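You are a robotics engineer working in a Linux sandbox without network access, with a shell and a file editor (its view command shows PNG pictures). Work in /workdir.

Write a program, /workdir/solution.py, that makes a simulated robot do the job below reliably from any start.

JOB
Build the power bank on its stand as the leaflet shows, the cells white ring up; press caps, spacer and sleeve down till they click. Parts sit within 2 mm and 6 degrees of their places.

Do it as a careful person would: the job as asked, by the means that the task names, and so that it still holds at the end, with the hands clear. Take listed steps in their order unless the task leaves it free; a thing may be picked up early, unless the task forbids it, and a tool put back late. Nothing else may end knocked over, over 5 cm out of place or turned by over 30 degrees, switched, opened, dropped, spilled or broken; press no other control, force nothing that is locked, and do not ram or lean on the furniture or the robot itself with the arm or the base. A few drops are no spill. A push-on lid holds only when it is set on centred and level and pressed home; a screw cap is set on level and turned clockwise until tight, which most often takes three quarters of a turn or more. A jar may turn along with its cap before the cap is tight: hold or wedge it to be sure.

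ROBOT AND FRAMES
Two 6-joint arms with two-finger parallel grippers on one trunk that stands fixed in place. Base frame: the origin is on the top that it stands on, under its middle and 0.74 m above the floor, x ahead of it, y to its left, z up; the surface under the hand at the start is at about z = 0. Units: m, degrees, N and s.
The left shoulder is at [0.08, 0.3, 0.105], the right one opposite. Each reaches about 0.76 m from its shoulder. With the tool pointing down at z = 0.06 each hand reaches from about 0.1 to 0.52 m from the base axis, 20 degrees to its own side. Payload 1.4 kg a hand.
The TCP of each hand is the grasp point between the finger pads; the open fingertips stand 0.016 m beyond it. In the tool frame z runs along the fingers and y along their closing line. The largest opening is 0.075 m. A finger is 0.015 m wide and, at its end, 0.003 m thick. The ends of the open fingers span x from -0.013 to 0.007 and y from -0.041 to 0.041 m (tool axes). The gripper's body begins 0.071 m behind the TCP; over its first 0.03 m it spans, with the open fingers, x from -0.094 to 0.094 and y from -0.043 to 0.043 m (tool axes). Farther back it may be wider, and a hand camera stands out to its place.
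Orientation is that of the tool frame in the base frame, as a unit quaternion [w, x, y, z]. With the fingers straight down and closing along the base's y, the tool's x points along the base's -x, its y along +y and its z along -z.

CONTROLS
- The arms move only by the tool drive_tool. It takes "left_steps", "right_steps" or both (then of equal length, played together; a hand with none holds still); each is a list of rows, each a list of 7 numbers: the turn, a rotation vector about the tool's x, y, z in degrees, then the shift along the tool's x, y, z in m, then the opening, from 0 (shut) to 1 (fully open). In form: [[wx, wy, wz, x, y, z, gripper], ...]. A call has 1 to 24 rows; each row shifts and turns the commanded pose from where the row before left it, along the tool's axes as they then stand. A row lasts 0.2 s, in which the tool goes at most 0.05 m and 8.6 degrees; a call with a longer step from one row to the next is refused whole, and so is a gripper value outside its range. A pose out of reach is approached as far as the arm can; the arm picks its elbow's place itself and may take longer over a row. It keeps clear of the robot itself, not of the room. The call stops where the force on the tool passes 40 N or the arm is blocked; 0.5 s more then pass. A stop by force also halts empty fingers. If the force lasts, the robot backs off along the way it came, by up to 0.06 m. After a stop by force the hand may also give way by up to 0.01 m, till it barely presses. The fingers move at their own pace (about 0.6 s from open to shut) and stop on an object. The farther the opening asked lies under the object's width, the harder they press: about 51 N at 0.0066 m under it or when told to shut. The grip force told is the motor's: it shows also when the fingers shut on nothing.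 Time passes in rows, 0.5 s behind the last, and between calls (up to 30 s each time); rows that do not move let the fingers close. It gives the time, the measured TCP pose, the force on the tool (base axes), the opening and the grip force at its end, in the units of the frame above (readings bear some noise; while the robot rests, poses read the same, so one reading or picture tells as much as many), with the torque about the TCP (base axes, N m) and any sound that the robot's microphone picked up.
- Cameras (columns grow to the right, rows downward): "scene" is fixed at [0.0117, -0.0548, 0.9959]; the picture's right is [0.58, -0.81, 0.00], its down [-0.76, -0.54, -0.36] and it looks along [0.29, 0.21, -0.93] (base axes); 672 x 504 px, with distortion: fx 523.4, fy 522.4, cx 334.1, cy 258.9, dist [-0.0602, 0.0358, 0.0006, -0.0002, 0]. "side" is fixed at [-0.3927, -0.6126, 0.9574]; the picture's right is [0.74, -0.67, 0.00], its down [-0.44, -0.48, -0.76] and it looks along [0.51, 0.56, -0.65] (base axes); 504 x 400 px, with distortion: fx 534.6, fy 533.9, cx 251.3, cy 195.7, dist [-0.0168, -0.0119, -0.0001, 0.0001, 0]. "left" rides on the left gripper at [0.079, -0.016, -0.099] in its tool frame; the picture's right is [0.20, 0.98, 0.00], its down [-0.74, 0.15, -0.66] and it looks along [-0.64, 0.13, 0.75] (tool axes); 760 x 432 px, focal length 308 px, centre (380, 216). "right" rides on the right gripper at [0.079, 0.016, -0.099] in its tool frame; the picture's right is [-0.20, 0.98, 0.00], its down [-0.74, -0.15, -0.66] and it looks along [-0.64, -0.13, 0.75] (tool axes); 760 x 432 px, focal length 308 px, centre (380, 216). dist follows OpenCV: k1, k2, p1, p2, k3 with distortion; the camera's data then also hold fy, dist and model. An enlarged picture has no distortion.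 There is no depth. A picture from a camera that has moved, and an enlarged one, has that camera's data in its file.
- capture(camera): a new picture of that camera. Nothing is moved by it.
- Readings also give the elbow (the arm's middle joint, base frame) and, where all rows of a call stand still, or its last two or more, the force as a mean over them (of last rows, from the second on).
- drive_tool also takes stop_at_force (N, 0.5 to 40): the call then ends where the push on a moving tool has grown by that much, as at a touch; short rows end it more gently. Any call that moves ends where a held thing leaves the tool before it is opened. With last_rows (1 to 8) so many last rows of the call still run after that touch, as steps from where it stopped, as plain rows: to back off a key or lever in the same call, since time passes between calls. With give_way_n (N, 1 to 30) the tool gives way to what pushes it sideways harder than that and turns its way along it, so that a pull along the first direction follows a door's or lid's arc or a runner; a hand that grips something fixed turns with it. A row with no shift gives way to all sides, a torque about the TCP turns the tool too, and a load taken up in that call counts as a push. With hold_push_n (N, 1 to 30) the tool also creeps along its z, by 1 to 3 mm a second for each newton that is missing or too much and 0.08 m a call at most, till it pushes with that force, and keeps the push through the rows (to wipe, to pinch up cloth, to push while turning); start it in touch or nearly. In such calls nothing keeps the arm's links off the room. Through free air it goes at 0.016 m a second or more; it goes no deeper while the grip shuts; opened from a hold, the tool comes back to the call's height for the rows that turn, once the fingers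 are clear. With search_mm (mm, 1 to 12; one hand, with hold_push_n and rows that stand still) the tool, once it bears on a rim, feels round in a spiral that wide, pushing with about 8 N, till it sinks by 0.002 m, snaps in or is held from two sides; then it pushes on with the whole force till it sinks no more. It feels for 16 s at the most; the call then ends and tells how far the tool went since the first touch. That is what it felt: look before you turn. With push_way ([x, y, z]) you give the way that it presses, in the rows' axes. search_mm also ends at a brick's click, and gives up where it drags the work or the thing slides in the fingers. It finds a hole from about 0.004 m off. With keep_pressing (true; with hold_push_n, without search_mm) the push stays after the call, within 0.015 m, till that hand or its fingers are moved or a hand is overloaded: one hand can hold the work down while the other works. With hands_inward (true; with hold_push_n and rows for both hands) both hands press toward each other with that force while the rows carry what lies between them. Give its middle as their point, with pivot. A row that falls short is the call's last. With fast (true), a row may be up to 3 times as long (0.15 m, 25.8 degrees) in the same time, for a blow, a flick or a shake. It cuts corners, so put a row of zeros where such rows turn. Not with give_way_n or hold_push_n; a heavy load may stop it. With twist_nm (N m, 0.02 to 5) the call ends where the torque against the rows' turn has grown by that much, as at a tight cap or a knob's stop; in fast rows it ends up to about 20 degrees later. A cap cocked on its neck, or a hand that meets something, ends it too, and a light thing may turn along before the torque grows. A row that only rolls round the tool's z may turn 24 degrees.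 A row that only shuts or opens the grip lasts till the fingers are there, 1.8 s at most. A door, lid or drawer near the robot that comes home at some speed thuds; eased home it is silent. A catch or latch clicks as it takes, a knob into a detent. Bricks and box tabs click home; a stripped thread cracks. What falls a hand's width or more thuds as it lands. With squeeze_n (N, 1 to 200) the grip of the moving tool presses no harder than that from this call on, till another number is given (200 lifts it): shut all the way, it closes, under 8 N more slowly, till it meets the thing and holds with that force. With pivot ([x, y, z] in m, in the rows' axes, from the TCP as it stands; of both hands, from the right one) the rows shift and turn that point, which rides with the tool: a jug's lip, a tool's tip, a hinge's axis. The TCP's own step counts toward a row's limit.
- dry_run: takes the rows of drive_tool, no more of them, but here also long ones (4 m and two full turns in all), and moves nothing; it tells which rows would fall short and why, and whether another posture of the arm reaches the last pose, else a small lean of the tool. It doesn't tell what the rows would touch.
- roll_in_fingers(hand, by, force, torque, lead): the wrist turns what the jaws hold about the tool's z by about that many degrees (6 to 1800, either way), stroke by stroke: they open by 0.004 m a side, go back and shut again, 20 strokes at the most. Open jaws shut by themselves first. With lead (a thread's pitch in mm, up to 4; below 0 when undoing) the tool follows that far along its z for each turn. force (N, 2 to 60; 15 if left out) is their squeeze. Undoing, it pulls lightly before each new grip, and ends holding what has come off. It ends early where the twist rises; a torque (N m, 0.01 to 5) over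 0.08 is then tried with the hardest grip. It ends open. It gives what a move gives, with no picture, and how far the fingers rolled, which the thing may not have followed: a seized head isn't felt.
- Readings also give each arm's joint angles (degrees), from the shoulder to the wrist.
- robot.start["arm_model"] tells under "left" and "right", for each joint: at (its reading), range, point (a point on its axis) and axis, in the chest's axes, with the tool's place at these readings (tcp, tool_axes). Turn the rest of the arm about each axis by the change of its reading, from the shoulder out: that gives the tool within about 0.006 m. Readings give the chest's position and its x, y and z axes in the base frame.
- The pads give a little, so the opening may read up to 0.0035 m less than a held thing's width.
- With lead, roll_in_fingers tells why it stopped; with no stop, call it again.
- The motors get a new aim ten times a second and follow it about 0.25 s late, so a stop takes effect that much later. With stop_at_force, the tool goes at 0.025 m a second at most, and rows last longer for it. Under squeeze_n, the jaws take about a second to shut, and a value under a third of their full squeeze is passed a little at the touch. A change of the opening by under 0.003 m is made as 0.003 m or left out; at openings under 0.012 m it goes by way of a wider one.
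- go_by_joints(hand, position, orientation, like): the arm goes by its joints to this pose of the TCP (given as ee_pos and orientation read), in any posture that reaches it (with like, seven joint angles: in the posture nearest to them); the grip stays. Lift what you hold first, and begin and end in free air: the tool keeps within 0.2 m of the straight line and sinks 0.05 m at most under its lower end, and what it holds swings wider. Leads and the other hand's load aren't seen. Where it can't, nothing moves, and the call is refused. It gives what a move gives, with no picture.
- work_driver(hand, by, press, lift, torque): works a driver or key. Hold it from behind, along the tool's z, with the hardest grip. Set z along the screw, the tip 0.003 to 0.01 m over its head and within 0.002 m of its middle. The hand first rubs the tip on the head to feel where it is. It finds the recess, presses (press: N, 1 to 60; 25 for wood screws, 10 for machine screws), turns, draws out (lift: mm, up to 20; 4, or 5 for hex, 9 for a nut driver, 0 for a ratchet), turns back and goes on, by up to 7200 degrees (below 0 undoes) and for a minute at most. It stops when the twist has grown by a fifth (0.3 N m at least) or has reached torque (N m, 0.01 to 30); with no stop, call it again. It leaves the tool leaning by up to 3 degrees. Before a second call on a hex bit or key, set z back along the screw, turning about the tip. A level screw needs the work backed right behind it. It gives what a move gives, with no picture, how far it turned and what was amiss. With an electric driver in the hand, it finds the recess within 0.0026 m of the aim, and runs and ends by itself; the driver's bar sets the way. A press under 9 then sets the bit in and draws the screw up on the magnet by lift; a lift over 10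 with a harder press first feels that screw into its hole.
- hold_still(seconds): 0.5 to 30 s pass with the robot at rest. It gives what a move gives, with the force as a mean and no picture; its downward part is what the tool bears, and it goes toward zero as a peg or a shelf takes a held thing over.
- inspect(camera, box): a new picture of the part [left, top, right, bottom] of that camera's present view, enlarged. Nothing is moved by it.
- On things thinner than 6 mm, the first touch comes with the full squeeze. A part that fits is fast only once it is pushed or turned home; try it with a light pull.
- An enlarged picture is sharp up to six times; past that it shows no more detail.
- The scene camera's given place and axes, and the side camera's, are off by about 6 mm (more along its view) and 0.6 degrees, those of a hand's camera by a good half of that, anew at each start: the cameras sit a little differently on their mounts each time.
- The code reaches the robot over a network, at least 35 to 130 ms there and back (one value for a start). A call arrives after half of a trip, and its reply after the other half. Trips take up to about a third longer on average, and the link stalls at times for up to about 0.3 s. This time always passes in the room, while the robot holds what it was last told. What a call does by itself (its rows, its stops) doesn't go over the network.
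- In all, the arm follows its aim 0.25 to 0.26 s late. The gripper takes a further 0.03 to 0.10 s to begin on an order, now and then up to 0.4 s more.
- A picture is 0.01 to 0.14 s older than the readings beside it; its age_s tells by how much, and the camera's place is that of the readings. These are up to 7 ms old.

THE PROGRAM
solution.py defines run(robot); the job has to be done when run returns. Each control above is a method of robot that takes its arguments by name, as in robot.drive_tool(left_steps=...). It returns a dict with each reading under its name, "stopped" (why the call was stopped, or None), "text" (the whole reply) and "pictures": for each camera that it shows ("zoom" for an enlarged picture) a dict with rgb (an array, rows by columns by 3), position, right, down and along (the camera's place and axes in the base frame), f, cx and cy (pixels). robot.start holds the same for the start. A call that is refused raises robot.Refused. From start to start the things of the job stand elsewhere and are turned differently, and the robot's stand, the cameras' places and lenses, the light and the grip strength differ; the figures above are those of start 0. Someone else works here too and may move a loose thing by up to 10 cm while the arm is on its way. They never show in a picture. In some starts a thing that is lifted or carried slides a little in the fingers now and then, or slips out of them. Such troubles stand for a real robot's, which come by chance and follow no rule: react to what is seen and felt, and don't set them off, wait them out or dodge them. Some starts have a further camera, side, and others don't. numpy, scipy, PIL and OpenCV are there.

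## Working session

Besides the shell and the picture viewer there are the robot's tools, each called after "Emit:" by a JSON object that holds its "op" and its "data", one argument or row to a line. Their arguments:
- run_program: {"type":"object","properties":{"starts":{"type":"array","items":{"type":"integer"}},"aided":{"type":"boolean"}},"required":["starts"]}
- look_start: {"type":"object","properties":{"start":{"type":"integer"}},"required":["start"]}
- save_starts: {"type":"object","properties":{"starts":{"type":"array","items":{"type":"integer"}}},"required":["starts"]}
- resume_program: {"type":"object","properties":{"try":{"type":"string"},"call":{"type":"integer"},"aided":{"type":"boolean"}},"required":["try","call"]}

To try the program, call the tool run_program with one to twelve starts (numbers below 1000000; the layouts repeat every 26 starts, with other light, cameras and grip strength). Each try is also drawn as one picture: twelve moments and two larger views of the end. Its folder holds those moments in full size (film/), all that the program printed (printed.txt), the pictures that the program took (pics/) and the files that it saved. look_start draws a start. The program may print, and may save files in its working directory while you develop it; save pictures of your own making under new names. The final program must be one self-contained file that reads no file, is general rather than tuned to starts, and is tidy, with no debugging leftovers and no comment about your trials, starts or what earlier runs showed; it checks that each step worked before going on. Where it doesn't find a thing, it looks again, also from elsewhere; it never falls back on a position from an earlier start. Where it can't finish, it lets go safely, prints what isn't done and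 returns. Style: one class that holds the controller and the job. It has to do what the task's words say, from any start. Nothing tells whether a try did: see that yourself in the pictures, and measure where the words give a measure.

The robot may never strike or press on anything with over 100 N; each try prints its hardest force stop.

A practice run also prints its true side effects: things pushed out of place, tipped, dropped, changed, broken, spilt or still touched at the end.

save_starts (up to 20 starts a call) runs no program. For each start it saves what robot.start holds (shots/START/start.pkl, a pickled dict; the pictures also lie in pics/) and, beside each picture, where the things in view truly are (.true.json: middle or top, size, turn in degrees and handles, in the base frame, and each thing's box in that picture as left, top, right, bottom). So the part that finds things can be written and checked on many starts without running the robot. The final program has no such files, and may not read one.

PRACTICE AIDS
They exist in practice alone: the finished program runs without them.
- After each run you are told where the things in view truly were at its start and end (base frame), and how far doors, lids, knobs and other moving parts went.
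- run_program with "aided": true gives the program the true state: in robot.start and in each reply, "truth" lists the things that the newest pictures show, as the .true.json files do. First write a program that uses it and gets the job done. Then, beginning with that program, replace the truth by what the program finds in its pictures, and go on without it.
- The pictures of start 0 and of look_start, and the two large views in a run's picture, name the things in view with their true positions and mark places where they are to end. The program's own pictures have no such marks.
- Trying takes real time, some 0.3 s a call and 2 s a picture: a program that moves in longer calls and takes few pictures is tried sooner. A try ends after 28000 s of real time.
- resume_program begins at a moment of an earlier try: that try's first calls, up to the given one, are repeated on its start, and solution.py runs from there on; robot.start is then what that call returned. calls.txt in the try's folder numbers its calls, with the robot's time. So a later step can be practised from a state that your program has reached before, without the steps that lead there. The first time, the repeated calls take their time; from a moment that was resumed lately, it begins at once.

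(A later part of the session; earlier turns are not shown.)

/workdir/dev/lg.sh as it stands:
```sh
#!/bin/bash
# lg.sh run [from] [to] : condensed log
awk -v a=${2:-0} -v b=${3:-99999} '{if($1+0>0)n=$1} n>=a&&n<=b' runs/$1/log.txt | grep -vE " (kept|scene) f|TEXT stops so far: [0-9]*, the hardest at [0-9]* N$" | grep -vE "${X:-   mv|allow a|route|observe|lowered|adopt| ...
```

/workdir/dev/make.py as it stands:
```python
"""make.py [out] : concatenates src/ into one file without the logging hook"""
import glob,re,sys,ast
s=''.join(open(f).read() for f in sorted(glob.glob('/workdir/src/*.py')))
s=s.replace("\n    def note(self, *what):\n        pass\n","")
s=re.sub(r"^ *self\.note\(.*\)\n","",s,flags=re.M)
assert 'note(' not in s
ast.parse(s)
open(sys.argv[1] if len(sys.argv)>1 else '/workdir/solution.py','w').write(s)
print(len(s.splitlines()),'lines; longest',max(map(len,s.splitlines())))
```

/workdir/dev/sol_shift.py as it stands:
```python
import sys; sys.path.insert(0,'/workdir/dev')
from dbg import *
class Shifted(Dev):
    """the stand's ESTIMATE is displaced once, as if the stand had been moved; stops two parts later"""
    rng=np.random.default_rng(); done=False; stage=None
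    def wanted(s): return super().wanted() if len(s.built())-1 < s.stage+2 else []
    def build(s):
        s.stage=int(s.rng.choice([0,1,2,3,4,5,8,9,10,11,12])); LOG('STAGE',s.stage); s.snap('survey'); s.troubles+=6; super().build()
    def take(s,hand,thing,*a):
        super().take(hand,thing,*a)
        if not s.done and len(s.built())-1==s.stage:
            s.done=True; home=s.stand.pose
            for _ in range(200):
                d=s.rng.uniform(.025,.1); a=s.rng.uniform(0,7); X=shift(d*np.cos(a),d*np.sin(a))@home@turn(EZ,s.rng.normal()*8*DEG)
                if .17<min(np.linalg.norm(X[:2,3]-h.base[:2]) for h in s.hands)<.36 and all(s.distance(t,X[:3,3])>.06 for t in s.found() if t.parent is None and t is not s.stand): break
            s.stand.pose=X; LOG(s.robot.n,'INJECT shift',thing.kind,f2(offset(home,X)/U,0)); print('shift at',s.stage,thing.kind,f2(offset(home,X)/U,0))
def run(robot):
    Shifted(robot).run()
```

Emit:
{"op": "run_program", "data": {
  "starts": [0,3,7,8,10,12,14,17],
  "aided": true
}}

```text
start 0: the program ran to its end; ended at 720 s after 441 calls; force stops 0; side effects: none; picture: runs/086_start0/film.png
truly, at the start (base frame, m): steel assembly stand middle [0.276, 0.114, 0.009], turned -171.0 degrees; copper contact plate middle [0.26, 0.334, 0.015], turned -116.0 degrees; purple round cell middle [0.047, 0.105, 0.033], turned 92.0 degrees; purple round cell middle [0.416, -0.122, 0.033], turned -12.0 degrees; purple round cell middle [0.447, 0.064, 0.033], turned 91.0 degrees; purple round cell middle [0.386, 0.137, 0.033], turned 151.0 degrees; purple round cell middle [0.454, 0.113, 0.033], turned 128.0 degrees; red cell bridge middle [0.466, 0.3, 0.008], turned -89.0 degrees; green charger board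 middle [0.361, 0.285, 0.018], turned -116.0 degrees; black foot cap middle [0.21, 0.358, 0.018], turned -116.0 degrees; white cell spacer middle [0.112, -0.001, 0.011], turned -58.0 degrees; blue metal sleeve middle [0.455, -0.024, 0.043], turned -94.0 degrees; grey top cap middle [0.205, -0.016, 0.004], turned -119.0 degrees; orange dust cap middle [0.258, -0.11, 0.005], turned 24.0 degrees; orange dust cap middle [0.125, 0.169, 0.005], turned -95.0 degrees; teal phone back middle [0.324, -0.39, 0.031], turned -90.0 degrees
truly, at the end (base frame, m): steel assembly stand middle [0.276, 0.114, 0.009], turned -171.0 degrees; copper contact plate middle [0.277, 0.114, 0.021], turned -172.0 degrees; purple round cell middle [0.318, 0.121, 0.055], turned 111.0 degrees; purple round cell middle [0.256, 0.11, 0.055], turned 168.0 degrees; purple round cell middle [0.297, 0.117, 0.055], turned -153.0 degrees; purple round cell middle [0.276, 0.114, 0.055], turned 50.0 degrees; red cell bridge middle [0.276, 0.114, 0.087], turned -171.0 degrees; green charger board middle [0.276, 0.114, 0.095], turned -171.0 degrees; black foot cap middle [0.276, 0.114, 0.019], turned -171.0 degrees; white cell spacer middle [0.276, 0.114, 0.032], turned 9.0 degrees; blue metal sleeve middle [0.276, 0.114, 0.062], turned 9.0 degrees; grey top cap middle [0.276, 0.114, 0.105], turned 9.0 degrees; orange dust cap middle [0.251, 0.11, 0.108], turned -171.0 degrees; orange dust cap middle [0.125, 0.169, 0.005], turned -95.0 degrees; long parts board middle [0.285, 0.321, 0.007], turned -116.0 degrees; teal phone back middle [0.324, -0.39, 0.031], turned -90.0 degrees
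shift at 11 top cap [-56 -75 -0 -0 -0 7]
top cap: the left arm was stopped: stopped in row 1 (left hand): the held thing left the tool; the commanded pose is now the measured one
All parts are fitted.

start 3: the program ran to its end; ended at 666 s after 401 calls; force stops 0; side effects: none; picture: runs/086_start3/film.png
truly, at the start (base frame, m): steel assembly stand middle [0.344, 0.017, 0.009], turned 171.0 degrees; copper contact plate middle [0.31, 0.269, 0.015], turned -64.0 degrees; purple round cell middle [0.209, -0.342, 0.033], turned 149.0 degrees; purple round cell middle [0.22, -0.251, 0.033], turned -8.0 degrees; purple round cell middle [0.238, -0.086, 0.033], turned 64.0 degrees; purple round cell middle [0.517, -0.208, 0.033], turned 88.0 degrees; purple round cell middle [0.46, -0.06, 0.033], turned 162.0 degrees; red cell bridge middle [0.254, 0.128, 0.008], turned 10.0 degrees; green charger board middle [0.41, 0.319, 0.018], turned -64.0 degrees; black foot cap middle [0.259, 0.244, 0.018], turned -64.0 degrees; white cell spacer middle [0.114, 0.006, 0.011], turned 109.0 degrees; blue metal sleeve middle [0.421, -0.2, 0.043], turned -84.0 degrees; grey top cap middle [0.128, -0.16, 0.004], turned -98.0 degrees; orange dust cap middle [0.408, -0.288, 0.005], turned 164.0 degrees; orange dust cap middle [0.235, 0.036, 0.005], turned -135.0 degrees; long parts board middle [0.335, 0.282, 0.007], turned -64.0 degrees
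truly, at the end (base frame, m): steel assembly stand middle [0.344, 0.017, 0.009], turned 171.0 degrees; copper contact plate middle [0.344, 0.017, 0.021], turned -9.0 degrees; purple round cell middle [0.344, 0.017, 0.055], turned 12.0 degrees; purple round cell middle [0.323, 0.02, 0.055], turned 153.0 degrees; purple round cell middle [0.302, 0.023, 0.055], turned 73.0 degrees; purple round cell middle [0.385, 0.01, 0.055], turned 77.0 degrees; purple round cell middle [0.365, 0.013, 0.055], turned 122.0 degrees; red cell bridge middle [0.344, 0.017, 0.087], turned -9.0 degrees; green charger board middle [0.344, 0.017, 0.095], turned -9.0 degrees; black foot cap middle [0.344, 0.017, 0.019], turned -9.0 degrees; white cell spacer middle [0.344, 0.017, 0.032], turned 171.0 degrees; blue metal sleeve middle [0.344, 0.017, 0.062], turned 171.0 degrees; grey top cap middle [0.344, 0.017, 0.105], turned -9.0 degrees; orange dust cap middle [0.408, -0.288, 0.005], turned 164.0 degrees; orange dust cap middle [0.235, 0.036, 0.005], turned -135.0 degrees; long parts board middle [0.335, 0.282, 0.007], turned -64.0 degrees
shift at 10 sleeve [21 -76 0 0 0 -11]
sleeve: the stand is not in sight
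All parts are fitted.

start 7: the program ran to its end; ended at 633 s after 362 calls; force stops 0; side effects: none; picture: runs/086_start7/film.png
truly, at the start (base frame, m): steel assembly stand middle [0.318, 0.161, 0.009], turned -81.0 degrees; copper contact plate middle [0.313, 0.38, 0.015], turned -100.0 degrees; purple round cell middle [0.403, 0.179, 0.033], turned 179.0 degrees; purple round cell middle [0.423, -0.139, 0.033], turned -53.0 degrees; purple round cell middle [0.296, 0.011, 0.033], turned -2.0 degrees; purple round cell middle [0.207, 0.113, 0.033], turned -73.0 degrees; purple round cell middle [0.188, 0.162, 0.033], turned 14.0 degrees; red cell bridge middle [0.368, 0.37, 0.013], turned -100.0 degrees; green charger board middle [0.423, 0.36, 0.018], turned -100.0 degrees; black foot cap middle [0.258, 0.389, 0.018], turned -100.0 degrees; white cell spacer middle [0.195, -0.037, 0.011], turned -93.0 degrees; blue metal sleeve middle [0.456, 0.192, 0.043], turned -101.0 degrees; grey top cap middle [0.149, -0.167, 0.004], turned -111.0 degrees; orange dust cap middle [0.25, -0.141, 0.005], turned -69.0 degrees; orange dust cap middle [0.099, 0.118, 0.005], turned -65.0 degrees; long parts board middle [0.341, 0.375, 0.007], turned -100.0 degrees
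truly, at the end (base frame, m): steel assembly stand middle [0.318, 0.161, 0.009], turned -81.0 degrees; copper contact plate middle [0.318, 0.161, 0.021], turned 98.0 degrees; purple round cell middle [0.318, 0.161, 0.055], turned -128.0 degrees; purple round cell middle [0.312, 0.202, 0.055], turned -127.0 degrees; purple round cell middle [0.315, 0.181, 0.055], turned 56.0 degrees; purple round cell middle [0.322, 0.14, 0.055], turned 0.0 degrees; purple round cell middle [0.325, 0.119, 0.055], turned 90.0 degrees; red cell bridge middle [0.318, 0.16, 0.087], turned 99.0 degrees; green charger board middle [0.318, 0.161, 0.095], turned 99.0 degrees; black foot cap middle [0.318, 0.161, 0.019], turned 99.0 degrees; white cell spacer middle [0.318, 0.161, 0.032], turned -81.0 degrees; blue metal sleeve middle [0.318, 0.161, 0.062], turned 99.0 degrees; grey top cap middle [0.149, -0.167, 0.004], turned -111.0 degrees; orange dust cap middle [0.25, -0.141, 0.005], turned -69.0 degrees; orange dust cap middle [0.099, 0.118, 0.005], turned -65.0 degrees; long parts board middle [0.341, 0.375, 0.007], turned -100.0 degrees
shift at 9 board [-9 26 -0 -0 -0 -0]
All parts are fitted.

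start 8: the program ran to its end; ended at 960 s after 594 calls; force stops 0; side effects: none; picture: runs/086_start8/film.png
truly, at the start (base frame, m): steel assembly stand middle [0.333, 0.049, 0.009], turned -94.0 degrees; copper contact plate middle [0.297, 0.247, 0.015], turned -95.0 degrees; purple round cell middle [-0.005, -0.161, 0.033], turned -149.0 degrees; purple round cell middle [0.153, -0.16, 0.033], turned -177.0 degrees; purple round cell middle [0.276, -0.065, 0.033], turned 93.0 degrees; purple round cell middle [0.141, 0.006, 0.033], turned 80.0 degrees; purple round cell middle [0.446, -0.124, 0.033], turned 169.0 degrees; red cell bridge middle [0.361, 0.216, 0.013], turned 78.0 degrees; green charger board middle [0.409, 0.238, 0.018], turned -95.0 degrees; black foot cap middle [0.241, 0.252, 0.018], turned -95.0 degrees; white cell spacer middle [0.442, -0.025, 0.011], turned -117.0 degrees; blue metal sleeve middle [0.193, -0.277, 0.015], turned 87.0 degrees; grey top cap middle [0.294, -0.188, 0.004], turned -88.0 degrees; orange dust cap middle [0.216, 0.065, 0.005], turned 85.0 degrees; orange dust cap middle [0.182, 0.052, 0.005], turned -18.0 degrees; long parts board middle [0.325, 0.245, 0.007], turned -95.0 degrees
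truly, at the end (base frame, m): steel assembly stand middle [0.333, 0.049, 0.009], turned -94.0 degrees; copper contact plate middle [0.333, 0.049, 0.021], turned 85.0 degrees; purple round cell middle [0.336, 0.091, 0.055], turned -62.0 degrees; purple round cell middle [0.333, 0.05, 0.055], turned 163.0 degrees; purple round cell middle [0.331, 0.029, 0.055], turned 49.0 degrees; purple round cell middle [0.329, 0.008, 0.055], turned 157.0 degrees; purple round cell middle [0.334, 0.07, 0.055], turned -145.0 degrees; red cell bridge middle [0.333, 0.049, 0.087], turned -95.0 degrees; green charger board middle [0.333, 0.05, 0.095], turned -95.0 degrees; black foot cap middle [0.333, 0.049, 0.019], turned 85.0 degrees; white cell spacer middle [0.333, 0.049, 0.032], turned -94.0 degrees; blue metal sleeve middle [0.333, 0.049, 0.062], turned 85.0 degrees; grey top cap middle [0.333, 0.049, 0.105], turned -95.0 degrees; orange dust cap middle [0.335, 0.075, 0.108], turned 86.0 degrees; orange dust cap middle [0.182, 0.052, 0.005], turned -18.0 degrees; long parts board middle [0.325, 0.245, 0.007], turned -95.0 degrees
spacer: the right arm was stopped: stopped in row 6 (right hand): the held thing left the tool; the commanded pose is now the measured one
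sleeve: the sleeve was not caught
shift at 11 top cap [37 7 -0 -0 -0 -2]
top cap: the stand is not in sight
All parts are fitted.

start 10: the program ran to its end; ended at 214 s after 130 calls; force stops 0; side effects: none; picture: runs/086_start10/film.png
truly, at the start (base frame, m): steel assembly stand middle [0.262, 0.122, 0.009], turned -85.0 degrees; copper contact plate middle [0.302, 0.368, 0.015], turned -53.0 degrees; purple round cell middle [0.118, 0.03, 0.033], turned -153.0 degrees; purple round cell middle [0.18, 0.074, 0.033], turned -110.0 degrees; purple round cell middle [0.182, 0.208, 0.033], turned 80.0 degrees; purple round cell middle [0.174, -0.012, 0.033], turned -126.0 degrees; purple round cell middle [0.453, 0.039, 0.033], turned -120.0 degrees; red cell bridge middle [0.405, 0.158, 0.008], turned 144.0 degrees; green charger board middle [0.392, 0.434, 0.018], turned -53.0 degrees; black foot cap middle [0.257, 0.334, 0.018], turned -53.0 degrees; white cell spacer middle [0.113, -0.132, 0.011], turned 118.0 degrees; blue metal sleeve middle [0.464, -0.068, 0.043], turned -90.0 degrees; grey top cap middle [0.224, -0.12, 0.004], turned 56.0 degrees; orange dust cap middle [0.231, -0.035, 0.005], turned -17.0 degrees; orange dust cap middle [0.411, -0.184, 0.005], turned -3.0 degrees; teal phone back middle [0.324, -0.39, 0.031], turned -90.0 degrees
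truly, at the end (base frame, m): steel assembly stand middle [0.262, 0.122, 0.009], turned -85.0 degrees; copper contact plate middle [0.262, 0.121, 0.021], turned 94.0 degrees; purple round cell middle [0.118, 0.03, 0.033], turned -153.0 degrees; purple round cell middle [0.18, 0.074, 0.033], turned -110.0 degrees; purple round cell middle [0.182, 0.208, 0.033], turned 80.0 degrees; purple round cell middle [0.174, -0.012, 0.033], turned -126.0 degrees; purple round cell middle [0.453, 0.039, 0.033], turned -120.0 degrees; red cell bridge middle [0.405, 0.158, 0.008], turned 144.0 degrees; green charger board middle [0.392, 0.434, 0.018], turned -53.0 degrees; black foot cap middle [0.262, 0.122, 0.019], turned 95.0 degrees; white cell spacer middle [0.262, 0.122, 0.032], turned 95.0 degrees; blue metal sleeve middle [0.464, -0.068, 0.043], turned -90.0 degrees; grey top cap middle [0.224, -0.12, 0.004], turned 56.0 degrees; orange dust cap middle [0.231, -0.035, 0.005], turned -17.0 degrees; orange dust cap middle [0.411, -0.184, 0.005], turned -3.0 degrees; long parts board middle [0.324, 0.384, 0.007], turned -53.0 degrees
shift at 1 plate [30 8 0 -0 0 -4]
All parts are fitted.

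start 12: the program ran to its end; ended at 276 s after 171 calls; force stops 0; side effects: none; picture: runs/086_start12/film.png
truly, at the start (base frame, m): steel assembly stand middle [0.3, 0.054, 0.009], turned -86.0 degrees; copper contact plate middle [0.289, 0.25, 0.015], turned -79.0 degrees; purple round cell middle [0.375, -0.334, 0.033], turned -40.0 degrees; purple round cell middle [0.448, 0.116, 0.033], turned 129.0 degrees; purple round cell middle [0.461, 0.014, 0.033], turned -138.0 degrees; purple round cell middle [0.289, -0.227, 0.033], turned 108.0 degrees; purple round cell middle [0.157, -0.133, 0.033], turned 105.0 degrees; red cell bridge middle [0.114, 0.181, 0.008], turned -105.0 degrees; green charger board middle [0.399, 0.271, 0.018], turned -79.0 degrees; black foot cap middle [0.234, 0.24, 0.018], turned -79.0 degrees; white cell spacer middle [0.207, -0.143, 0.011], turned -87.0 degrees; blue metal sleeve middle [0.468, -0.231, 0.015], turned -60.0 degrees; grey top cap middle [0.129, 0.036, 0.004], turned 1.0 degrees; orange dust cap middle [0.185, -0.039, 0.005], turned 155.0 degrees; orange dust cap middle [0.404, 0.048, 0.005], turned -66.0 degrees; long parts board middle [0.317, 0.256, 0.007], turned -79.0 degrees
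truly, at the end (base frame, m): steel assembly stand middle [0.303, 0.044, 0.009], turned -86.0 degrees; copper contact plate middle [0.303, 0.044, 0.021], turned 94.0 degrees; purple round cell middle [0.375, -0.334, 0.033], turned -40.0 degrees; purple round cell middle [0.448, 0.116, 0.033], turned 129.0 degrees; purple round cell middle [0.461, 0.014, 0.033], turned -138.0 degrees; purple round cell middle [0.289, -0.227, 0.033], turned 108.0 degrees; purple round cell middle [0.157, -0.133, 0.033], turned 105.0 degrees; red cell bridge middle [0.114, 0.181, 0.008], turned -105.0 degrees; green charger board middle [0.399, 0.271, 0.018], turned -79.0 degrees; black foot cap middle [0.303, 0.044, 0.019], turned 93.0 degrees; white cell spacer middle [0.303, 0.044, 0.032], turned -86.0 degrees; blue metal sleeve middle [0.468, -0.231, 0.015], turned -60.0 degrees; grey top cap middle [0.129, 0.036, 0.004], turned 1.0 degrees; orange dust cap middle [0.185, -0.039, 0.005], turned 155.0 degrees; orange dust cap middle [0.404, 0.048, 0.005], turned -66.0 degrees; long parts board middle [0.317, 0.256, 0.007], turned -79.0 degrees
shift at 1 plate [99 -11 0 -0 -0 -7]
plate: the stand is not in sight
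All parts are fitted.

start 14: the program ran to its end; ended at 319 s after 204 calls; force stops 0; side effects: none; picture: runs/086_start14/film.png
truly, at the start (base frame, m): steel assembly stand middle [0.387, 0.164, 0.009], turned 84.0 degrees; copper contact plate middle [0.279, 0.372, 0.015], turned -98.0 degrees; purple round cell middle [0.167, 0.035, 0.033], turned 60.0 degrees; purple round cell middle [0.112, 0.144, 0.033], turned -146.0 degrees; purple round cell middle [0.263, -0.089, 0.033], turned -26.0 degrees; purple round cell middle [0.255, 0.216, 0.033], turned -69.0 degrees; purple round cell middle [0.165, -0.006, 0.033], turned -172.0 degrees; red cell bridge middle [0.212, 0.123, 0.008], turned -124.0 degrees; green charger board middle [0.39, 0.356, 0.018], turned -98.0 degrees; black foot cap middle [0.224, 0.38, 0.018], turned -98.0 degrees; white cell spacer middle [0.133, -0.195, 0.011], turned -72.0 degrees; blue metal sleeve middle [0.409, -0.179, 0.015], turned -156.0 degrees; grey top cap middle [0.248, -0.026, 0.004], turned -90.0 degrees; orange dust cap middle [0.084, 0.064, 0.005], turned -157.0 degrees; orange dust cap middle [0.089, -0.11, 0.005], turned -156.0 degrees; teal phone back middle [0.324, -0.39, 0.031], turned -90.0 degrees
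truly, at the end (base frame, m): steel assembly stand middle [0.387, 0.164, 0.009], turned 84.0 degrees; copper contact plate middle [0.387, 0.164, 0.021], turned -96.0 degrees; purple round cell middle [0.167, 0.035, 0.033], turned 60.0 degrees; purple round cell middle [0.112, 0.144, 0.033], turned -146.0 degrees; purple round cell middle [0.263, -0.089, 0.033], turned -26.0 degrees; purple round cell middle [0.392, 0.205, 0.055], turned 132.0 degrees; purple round cell middle [0.165, -0.006, 0.033], turned -172.0 degrees; red cell bridge middle [0.212, 0.123, 0.008], turned -124.0 degrees; green charger board middle [0.39, 0.356, 0.018], turned -98.0 degrees; black foot cap middle [0.387, 0.164, 0.019], turned -96.0 degrees; white cell spacer middle [0.387, 0.164, 0.032], turned 84.0 degrees; blue metal sleeve middle [0.409, -0.179, 0.015], turned -156.0 degrees; grey top cap middle [0.248, -0.026, 0.004], turned -90.0 degrees; orange dust cap middle [0.084, 0.064, 0.005], turned -157.0 degrees; orange dust cap middle [0.089, -0.11, 0.005], turned -156.0 degrees; long parts board middle [0.307, 0.368, 0.007], turned -98.0 degrees
shift at 2 spacer [30 17 -0 -0 -0 -9]
spacer: the stand is not in sight
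All parts are fitted.

start 17: the program ran to its end; ended at 779 s after 473 calls; force stops 0; side effects: none; picture: runs/086_start17/film.png
truly, at the start (base frame, m): steel assembly stand middle [0.316, 0.056, 0.009], turned -85.0 degrees; copper contact plate middle [0.292, 0.254, 0.015], turned -80.0 degrees; purple round cell middle [0.364, -0.271, 0.033], turned 102.0 degrees; purple round cell middle [0.215, -0.145, 0.033], turned 77.0 degrees; purple round cell middle [0.173, -0.006, 0.033], turned -48.0 degrees; purple round cell middle [0.204, -0.066, 0.033], turned 178.0 degrees; purple round cell middle [0.471, -0.191, 0.033], turned -58.0 degrees; red cell bridge middle [0.431, 0.077, 0.008], turned 57.0 degrees; green charger board middle [0.402, 0.275, 0.018], turned -80.0 degrees; black foot cap middle [0.237, 0.244, 0.018], turned -80.0 degrees; white cell spacer middle [0.109, -0.146, 0.011], turned 47.0 degrees; blue metal sleeve middle [0.428, -0.094, 0.015], turned -85.0 degrees; grey top cap middle [0.083, 0.078, 0.004], turned 81.0 degrees; orange dust cap middle [0.132, -0.053, 0.005], turned -57.0 degrees; orange dust cap middle [0.206, 0.057, 0.005], turned -15.0 degrees; long parts board middle [0.319, 0.259, 0.007], turned -80.0 degrees
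truly, at the end (base frame, m): steel assembly stand middle [0.316, 0.056, 0.009], turned -85.0 degrees; copper contact plate middle [0.316, 0.057, 0.021], turned 96.0 degrees; purple round cell middle [0.312, 0.098, 0.055], turned -84.0 degrees; purple round cell middle [0.32, 0.015, 0.055], turned -115.0 degrees; purple round cell middle [0.318, 0.035, 0.055], turned 157.0 degrees; purple round cell middle [0.314, 0.077, 0.055], turned 8.0 degrees; red cell bridge middle [0.316, 0.056, 0.087], turned 96.0 degrees; green charger board middle [0.316, 0.056, 0.095], turned -85.0 degrees; black foot cap middle [0.316, 0.056, 0.019], turned 95.0 degrees; white cell spacer middle [0.316, 0.056, 0.032], turned 95.0 degrees; blue metal sleeve middle [0.316, 0.056, 0.062], turned -84.0 degrees; grey top cap middle [0.316, 0.056, 0.105], turned 95.0 degrees; orange dust cap middle [0.132, -0.053, 0.005], turned -57.0 degrees; orange dust cap middle [0.206, 0.057, 0.005], turned -15.0 degrees; long parts board middle [0.319, 0.259, 0.007], turned -80.0 degrees; teal phone back middle [0.324, -0.49, 0.031], turned -90.0 degrees
shift at 10 sleeve [67 52 -0 -0 0 4]
sleeve: the stand is not in sight
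All parts are fitted.
```

```bash
cd /workdir && cp dev/fallback_076.py solution.py && for s in 12 0; do echo "== $s"; X="   mv|every row|route|lowered|adopt|fingers|misfit" dev/lg.sh 086_start$s | awk '/INJECT/{f=1} f' | head -22; done; echo; X="   mv|every row|route|lowered|adopt|fingers" dev/lg.sh 086_start12 | grep -nE "observe stand|press|TEXT|align" | head -40
```

```text
== 12
82 INJECT shift plate [99 -11 0 -0 -0 -7]
83 regard 0.00 0.00 27.84
87 observe plate left f561 OK m0.92 s0.84 [-0.1 0.0 -0.6 0.2 -0.4 -0.0]
88 observe stand left f307 NO m0.04 s0.61 [1.2 2.7 -1.2 0.3 -0.2 0.1]
88 observe stand left f307 NO m0.05 s0.53 [0.6 5.0 -0.0 0.0 0.0 1.6]
88 TROUBLE the stand is not in sight
92 observe plate left f560 OK m0.95 s0.84 [-0.0 -0.1 0.0 0.0 0.1 0.0]
97 observe plate left f307 OK m1.00 s1.00 [0.6 -1.2 0.6 -0.2 -0.0 0.2]
110 stand 0.93 [-102.38 -2.93 0.00 0.00 0.00 6.97]
SNAP search110 110
110 PLAN plate [279 248 13] tilt 0 left w21 skew [0 0] tip [0 0 -1] lean 0 roll 0 cost 0.0 seat 0/-1
112 observe plate left f307 OK m0.99 s1.00 [-1.2 0.5 -0.5 0.1 0.0 -0.1]
114 observe plate left f572 OK m0.99 s1.00 [-0.1 0.2 -0.3 0.0 0.0 0.2]
116 width plate 20.70
117 regard 0.00 0.00 27.72
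120 observe plate left f558 OK m0.94 s0.84 [-0.8 -0.0 -2.5 -0.2 0.2 -0.1]
121 observe stand left f307 OK m0.76 s0.72 [-1.4 -1.9 2.8 -0.2 0.4 0.0]
121 observe stand left f307 OK m0.76 s0.72 [-1.4 -1.9 2.8 -0.1 0.3 0.1]
123 observe plate left f444 OK m0.95 s0.83 [0.0 -0.0 -0.1 -0.2 -0.1 0.0]
123 observe stand left f444 OK m0.82 s0.49 [1.2 -0.6 -0.8 0.3 -0.3 0.2]
123 observe stand left f444 OK m0.82 s0.49 [2.5 -0.6 -0.7 0.3 -0.2 0.2]
123 align plate [0.79 -0.87 -0.00 -0.34 -0.37 -0.32] 1.38
== 0
325 INJECT shift top cap [-56 -75 -0 -0 -0 7]
326 regard 0.00 0.00 27.58
   TEXT stopped in row 1 (left hand): the held thing left the tool; the commanded pose is now the measured one
328 LOST top cap [194 -33 50]
328 TROUBLE the left arm was stopped: stopped in row 1 (left hand): the held thing left the tool; the commanded pose is now the me
344 stand 0.98 [63.42 67.67 0.00 0.00 0.00 -6.81]
SNAP search344 344
344 rough top cap [193 -35 8]
   TRUTH top cap [196 -34 4] z [0.0, 0.007] yaw -94.0 tilt 0 | est [193 -40 5] yaw -95 tilt 4
SNAP close351 351
351 identify top cap 4:542/74 175:130/56 151:0/0 28:0/0 30:0/0 149:0/0 0r:601/74 179r:150/60 5:844/98 174:151/58 5:544/74 174:46/5
351 IDENT True
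   TRUTH top cap [196 -34 4] z [0.0, 0.007] yaw -94.0 tilt 0 | est [193 -37 4] yaw -95 tilt 0
351 PLAN top cap [193 -37 0] tilt 0 left w29 skew [0 0] tip [0 0 4] lean 0 roll 0 cost 0.2 seat 0/1
356 observe top cap left f307 OK m1.00 s1.00 [-1.9 -1.3 0.8 -0.0 -0.0 -0.8]
358 observe top cap left f543 OK m1.00 s1.00 [-0.3 -0.1 -0.3 -0.1 -0.1 -0.0]
361 width top cap 28.80
362 regard 0.00 0.00 28.06
365 observe top cap left f524 OK m0.78 s0.83 [0.0 -0.0 0.0 -0.0 0.1 0.0]
365 observe top cap left f524 OK m0.78 s0.83 [0.0 -0.0 0.0 -0.1 0.0 0.0]
366 observe sleeve left f307 OK m0.99 s0.88 [1.4 0.1 -1.9 -0.2 0.3 -0.4]
366 observe stand left f307 OK m0.99 s0.28 [-1.0 -0.5 1.0 0.1 0.1 0.0]

14:49 observe stand left f307 OK m0.89 s0.84 [-0.7 -1.0 1.9 -0.1 0.2 -0.0]
15:49 observe stand left f307 OK m0.89 s0.84 [-0.7 -1.0 1.9 -0.1 0.2 -0.0]
16:51 observe stand left f424 OK m0.82 s0.46 [1.8 -1.3 0.1 0.1 -0.2 0.4]
17:51 observe stand left f424 OK m0.81 s0.46 [0.4 -1.3 0.0 0.2 -0.3 0.4]
18:51 align foot cap [1.17 -2.46 -0.00 -0.13 -0.20 -0.68] 3.24
19:53 observe stand left f424 OK m0.79 s0.45 [-0.2 -0.1 0.4 0.1 0.0 0.1]
20:53 observe stand left f424 OK m0.75 s0.45 [-1.6 -0.1 0.3 0.1 -0.1 0.1]
21:53 align foot cap [-0.76 -1.13 -0.00 -0.27 -0.18 -0.08] 1.42
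22:55 observe stand left f424 OK m0.79 s0.45 [0.2 -0.1 0.3 0.1 -0.0 0.1]
23:55 observe stand left f424 OK m0.75 s0.45 [0.2 -0.1 0.3 0.0 -0.0 0.1]
24:55 align foot cap [-0.09 -1.16 -0.00 -0.27 -0.35 -0.10] 1.25
25:57 observe stand left f424 OK m0.75 s0.45 [0.1 -0.0 0.5 0.0 -0.1 0.2]
26:57 observe stand left f424 OK m0.73 s0.45 [-1.3 -0.0 0.5 0.1 -0.2 0.2]
27:57 align foot cap [0.27 -0.18 -0.00 -0.01 -0.37 -0.04] 0.34
29:59 observe stand left f420 OK m0.87 s0.50 [-0.1 0.6 -0.3 0.2 0.0 0.0]
30:59 observe stand left f420 OK m0.80 s0.50 [-1.4 0.6 -0.4 0.3 -0.2 0.0]
32:63 observe stand left f467 OK m0.79 s0.61 [-2.7 -1.0 1.1 -0.1 0.2 0.0]
33:63 observe stand left f467 OK m0.73 s0.60 [-3.9 -1.0 0.7 0.1 -0.3 0.1]
34:66 observe stand left f442 OK m0.61 s0.57 [0.1 -0.7 -0.9 0.2 -0.1 0.0]
35:66 observe stand left f442 OK m0.83 s0.50 [-7.2 -0.6 -1.0 0.3 -0.2 -0.0]
36:69 press 0.00 12.30 36.31
37:   TEXT heard: snap
38:70 press 2.50 13.80 35.30
53:88 observe stand left f307 NO m0.04 s0.61 [1.2 2.7 -1.2 0.3 -0.2 0.1]
54:88 observe stand left f307 NO m0.05 s0.53 [0.6 5.0 -0.0 0.0 0.0 1.6]
70:121 observe stand left f307 OK m0.76 s0.72 [-1.4 -1.9 2.8 -0.2 0.4 0.0]
71:121 observe stand left f307 OK m0.76 s0.72 [-1.4 -1.9 2.8 -0.1 0.3 0.1]
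73:123 observe stand left f444 OK m0.82 s0.49 [1.2 -0.6 -0.8 0.3 -0.3 0.2]
74:123 observe stand left f444 OK m0.82 s0.49 [2.5 -0.6 -0.7 0.3 -0.2 0.2]
75:123 align plate [0.79 -0.87 -0.00 -0.34 -0.37 -0.32] 1.38
77:125 observe stand left f444 OK m0.86 s0.47 [-0.6 -0.7 0.6 0.1 -0.1 0.1]
78:125 observe stand left f444 OK m0.86 s0.47 [-0.6 -0.7 0.6 0.1 -0.1 0.1]
79:125 align plate [-0.20 -1.02 -0.00 -0.27 -0.09 0.18] 1.19
81:127 observe stand left f444 OK m0.73 s0.50 [0.0 0.0 0.0 0.0 -0.2 0.1]
82:127 observe stand left f444 OK m0.73 s0.50 [0.0 0.0 0.0 0.0 -0.2 0.1]
83:127 align plate [0.37 0.75 -0.00 0.14 -0.22 -0.04] 0.87
85:129 observe stand left f444 OK m0.73 s0.55 [0.2 0.3 0.1 0.1 -0.1 0.1]
86:129 observe stand left f444 OK m0.75 s0.55 [1.8 0.3 0.1 0.1 -0.1 0.0]
87:129 align plate [-1.26 -0.33 -0.00 -0.19 0.11 -0.05] 1.32
89:131 observe stand left f444 OK m0.73 s0.54 [-0.3 0.3 -0.0 0.0 -0.1 -0.0]
```

```bash
cd /workdir && python3 dev/make.py && cp solution.py dev/cand_087.py && awk 'length>120' solution.py | wc -l && grep -nE "self\.note|print\(|open\(|import " solution.py && python3 -m pyflakes solution.py 2>&1 | head; diff dev/fallback_076.py solution.py; rm -rf dev/src_087; cp -r src dev/src_087
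```

```text
2789 lines; longest 120
0
2:import itertools
3:from types import SimpleNamespace as Record
5:import cv2
6:import numpy as np
7:from scipy.linalg import block_diag
8:from scipy.ndimage import binary_closing, binary_opening, distance_transform_edt, grey_opening, map_coordinates
9:from scipy.spatial import ConvexHull
10:from scipy.spatial.transform import Rotation
1572:                print(f'{thing.kind}: {trouble}')
2579:            print(f'The {thing.kind} has slipped out right over its place.')
2752:                print(f'{part.kind}: {trouble}')
2767:                print(f'withdrawing: {trouble}')
2772:            print('The pack is not seen on its stand.')
2774:        print('Not fitted: ' + ', '.join(missing) + '.' if missing else 'All parts are fitted.')
2784:            print(f'Giving up: {trouble}.')
python3.13: No module named pyflakes
927a928,929
> STAND_MOVES = [flat(x * MM, y * MM, 0, yaw * DEG) for x, y in itertools.product(range(-120, 121, 40), repeat=2)
>                for yaw in (0, -25, 25) if np.hypot(x, y) < 130]
1395a1398,1417
>     def find_stand(self, view):
>         """Observes the stand in an overview. Where it fits clearly better some way off, it has been moved there,
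>         with all that is built on it."""
>         def rated(X, moved):
>             stand.pose = X
>             if not (fit := self.measure(view, stand, moved)):
>                 return Record(score=0, pose=X)
>             move = offset(self.relative(view.camera, stand)[0], fit.pose)
>             return Record(score=fit.match * min(fit.share / 0.5, 1), pose=nudge(X, move * [1, 1, 0, 0, 0, 1]))
> 
>         stand, home = self.stand, self.stand.pose
>         best = Record(score=max(rated(home, STILL).score + 0.15, 0.65), pose=home)
>         if best.score < 0.95:
>             options = sorted((rated(home @ move, 2 * SHOVE) for move in STAND_MOVES), key=lambda o: o.score)
>             best = max([best] + [rated(option.pose, SHOVE / 4) for option in options[-4:]], key=lambda o: o.score)
>         stand.pose = best.pose
>         if best.pose is not home:
>             self.loosen(stand, SHOVE / 4)
>         return self.observe(view, stand, 0.62, (STILL, SHOVE))
> 
2594a2617,2619
>     def nearest_seat(self, thing):
>         return min(self.free_seats(thing.part), key=lambda seat: self.misfit(thing, seat)[0])
> 
2599,2600c2624
<             seat = min(self.free_seats(part), key=lambda seat: self.misfit(thing, seat)[0])
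<             aside, _, tilt = self.misfit(thing, seat)
---
>             aside, _, tilt = self.misfit(thing, seat := self.nearest_seat(thing))
2604a2629,2652
>     def press_in(self, cap):
>         """Presses a foot cap that lies in the stand's dark pocket, from wherever a hand has the most room."""
>         aside, height, tilt = self.misfit(cap, seat := self.nearest_seat(cap))
>         if aside > 0.01 or height > 3.5 * MM or tilt > 8 * DEG:
>             return
>         self.restart(cap, self.stand, seat @ shift(z=MM), STILL)
>         if self.clicked:
>             return
>         holds, taps = (FLIPS[:, None] @ cap.part.grips[cap.part.fitting]).reshape(-1, 4, 4), cap.part.taps
>         X = self.pose(cap) @ [[shift(along, 0, up) @ touching(grip) for grip in holds] for along, up, _ in taps]
>         costs = self.strain(X, 0.04) + 30 * np.abs(taps[:, :1])
>         costs = self.crowding(shift(z=-0.008) @ X, 0.04, costs, [cap, self.stand], 2 * MM)
>         h, t, k = np.unravel_index(costs.argmin(), costs.shape)
>         hand = self.hands[h]
>         self.attempt, hand.opening = (hand.name, X[t, k]), 0.045
>         self.park(self.mate(hand))
>         self.travel(hand, self.posture(hand, shift(z=0.04) @ X[t, k]))
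>         if not self.find_place(self.photograph(hand.camera), cap):
>             raise Trouble('the stand is not in sight')
>         self.tap(hand, cap, holds[k], *taps[t])
>         if not self.clicked:
>             self.failures.append(self.attempt)
>             self.miss(cap)
> 
2606a2655,2656
>         if part.kind == 'foot cap':
>             self.press_in(self.loose(part)[0])
2641c2691
<                 self.observe(views[-1], thing, 0.7, (STILL, SHOVE, 50 * SHOVE))
---
>                 self.find_stand(views[-1])
```

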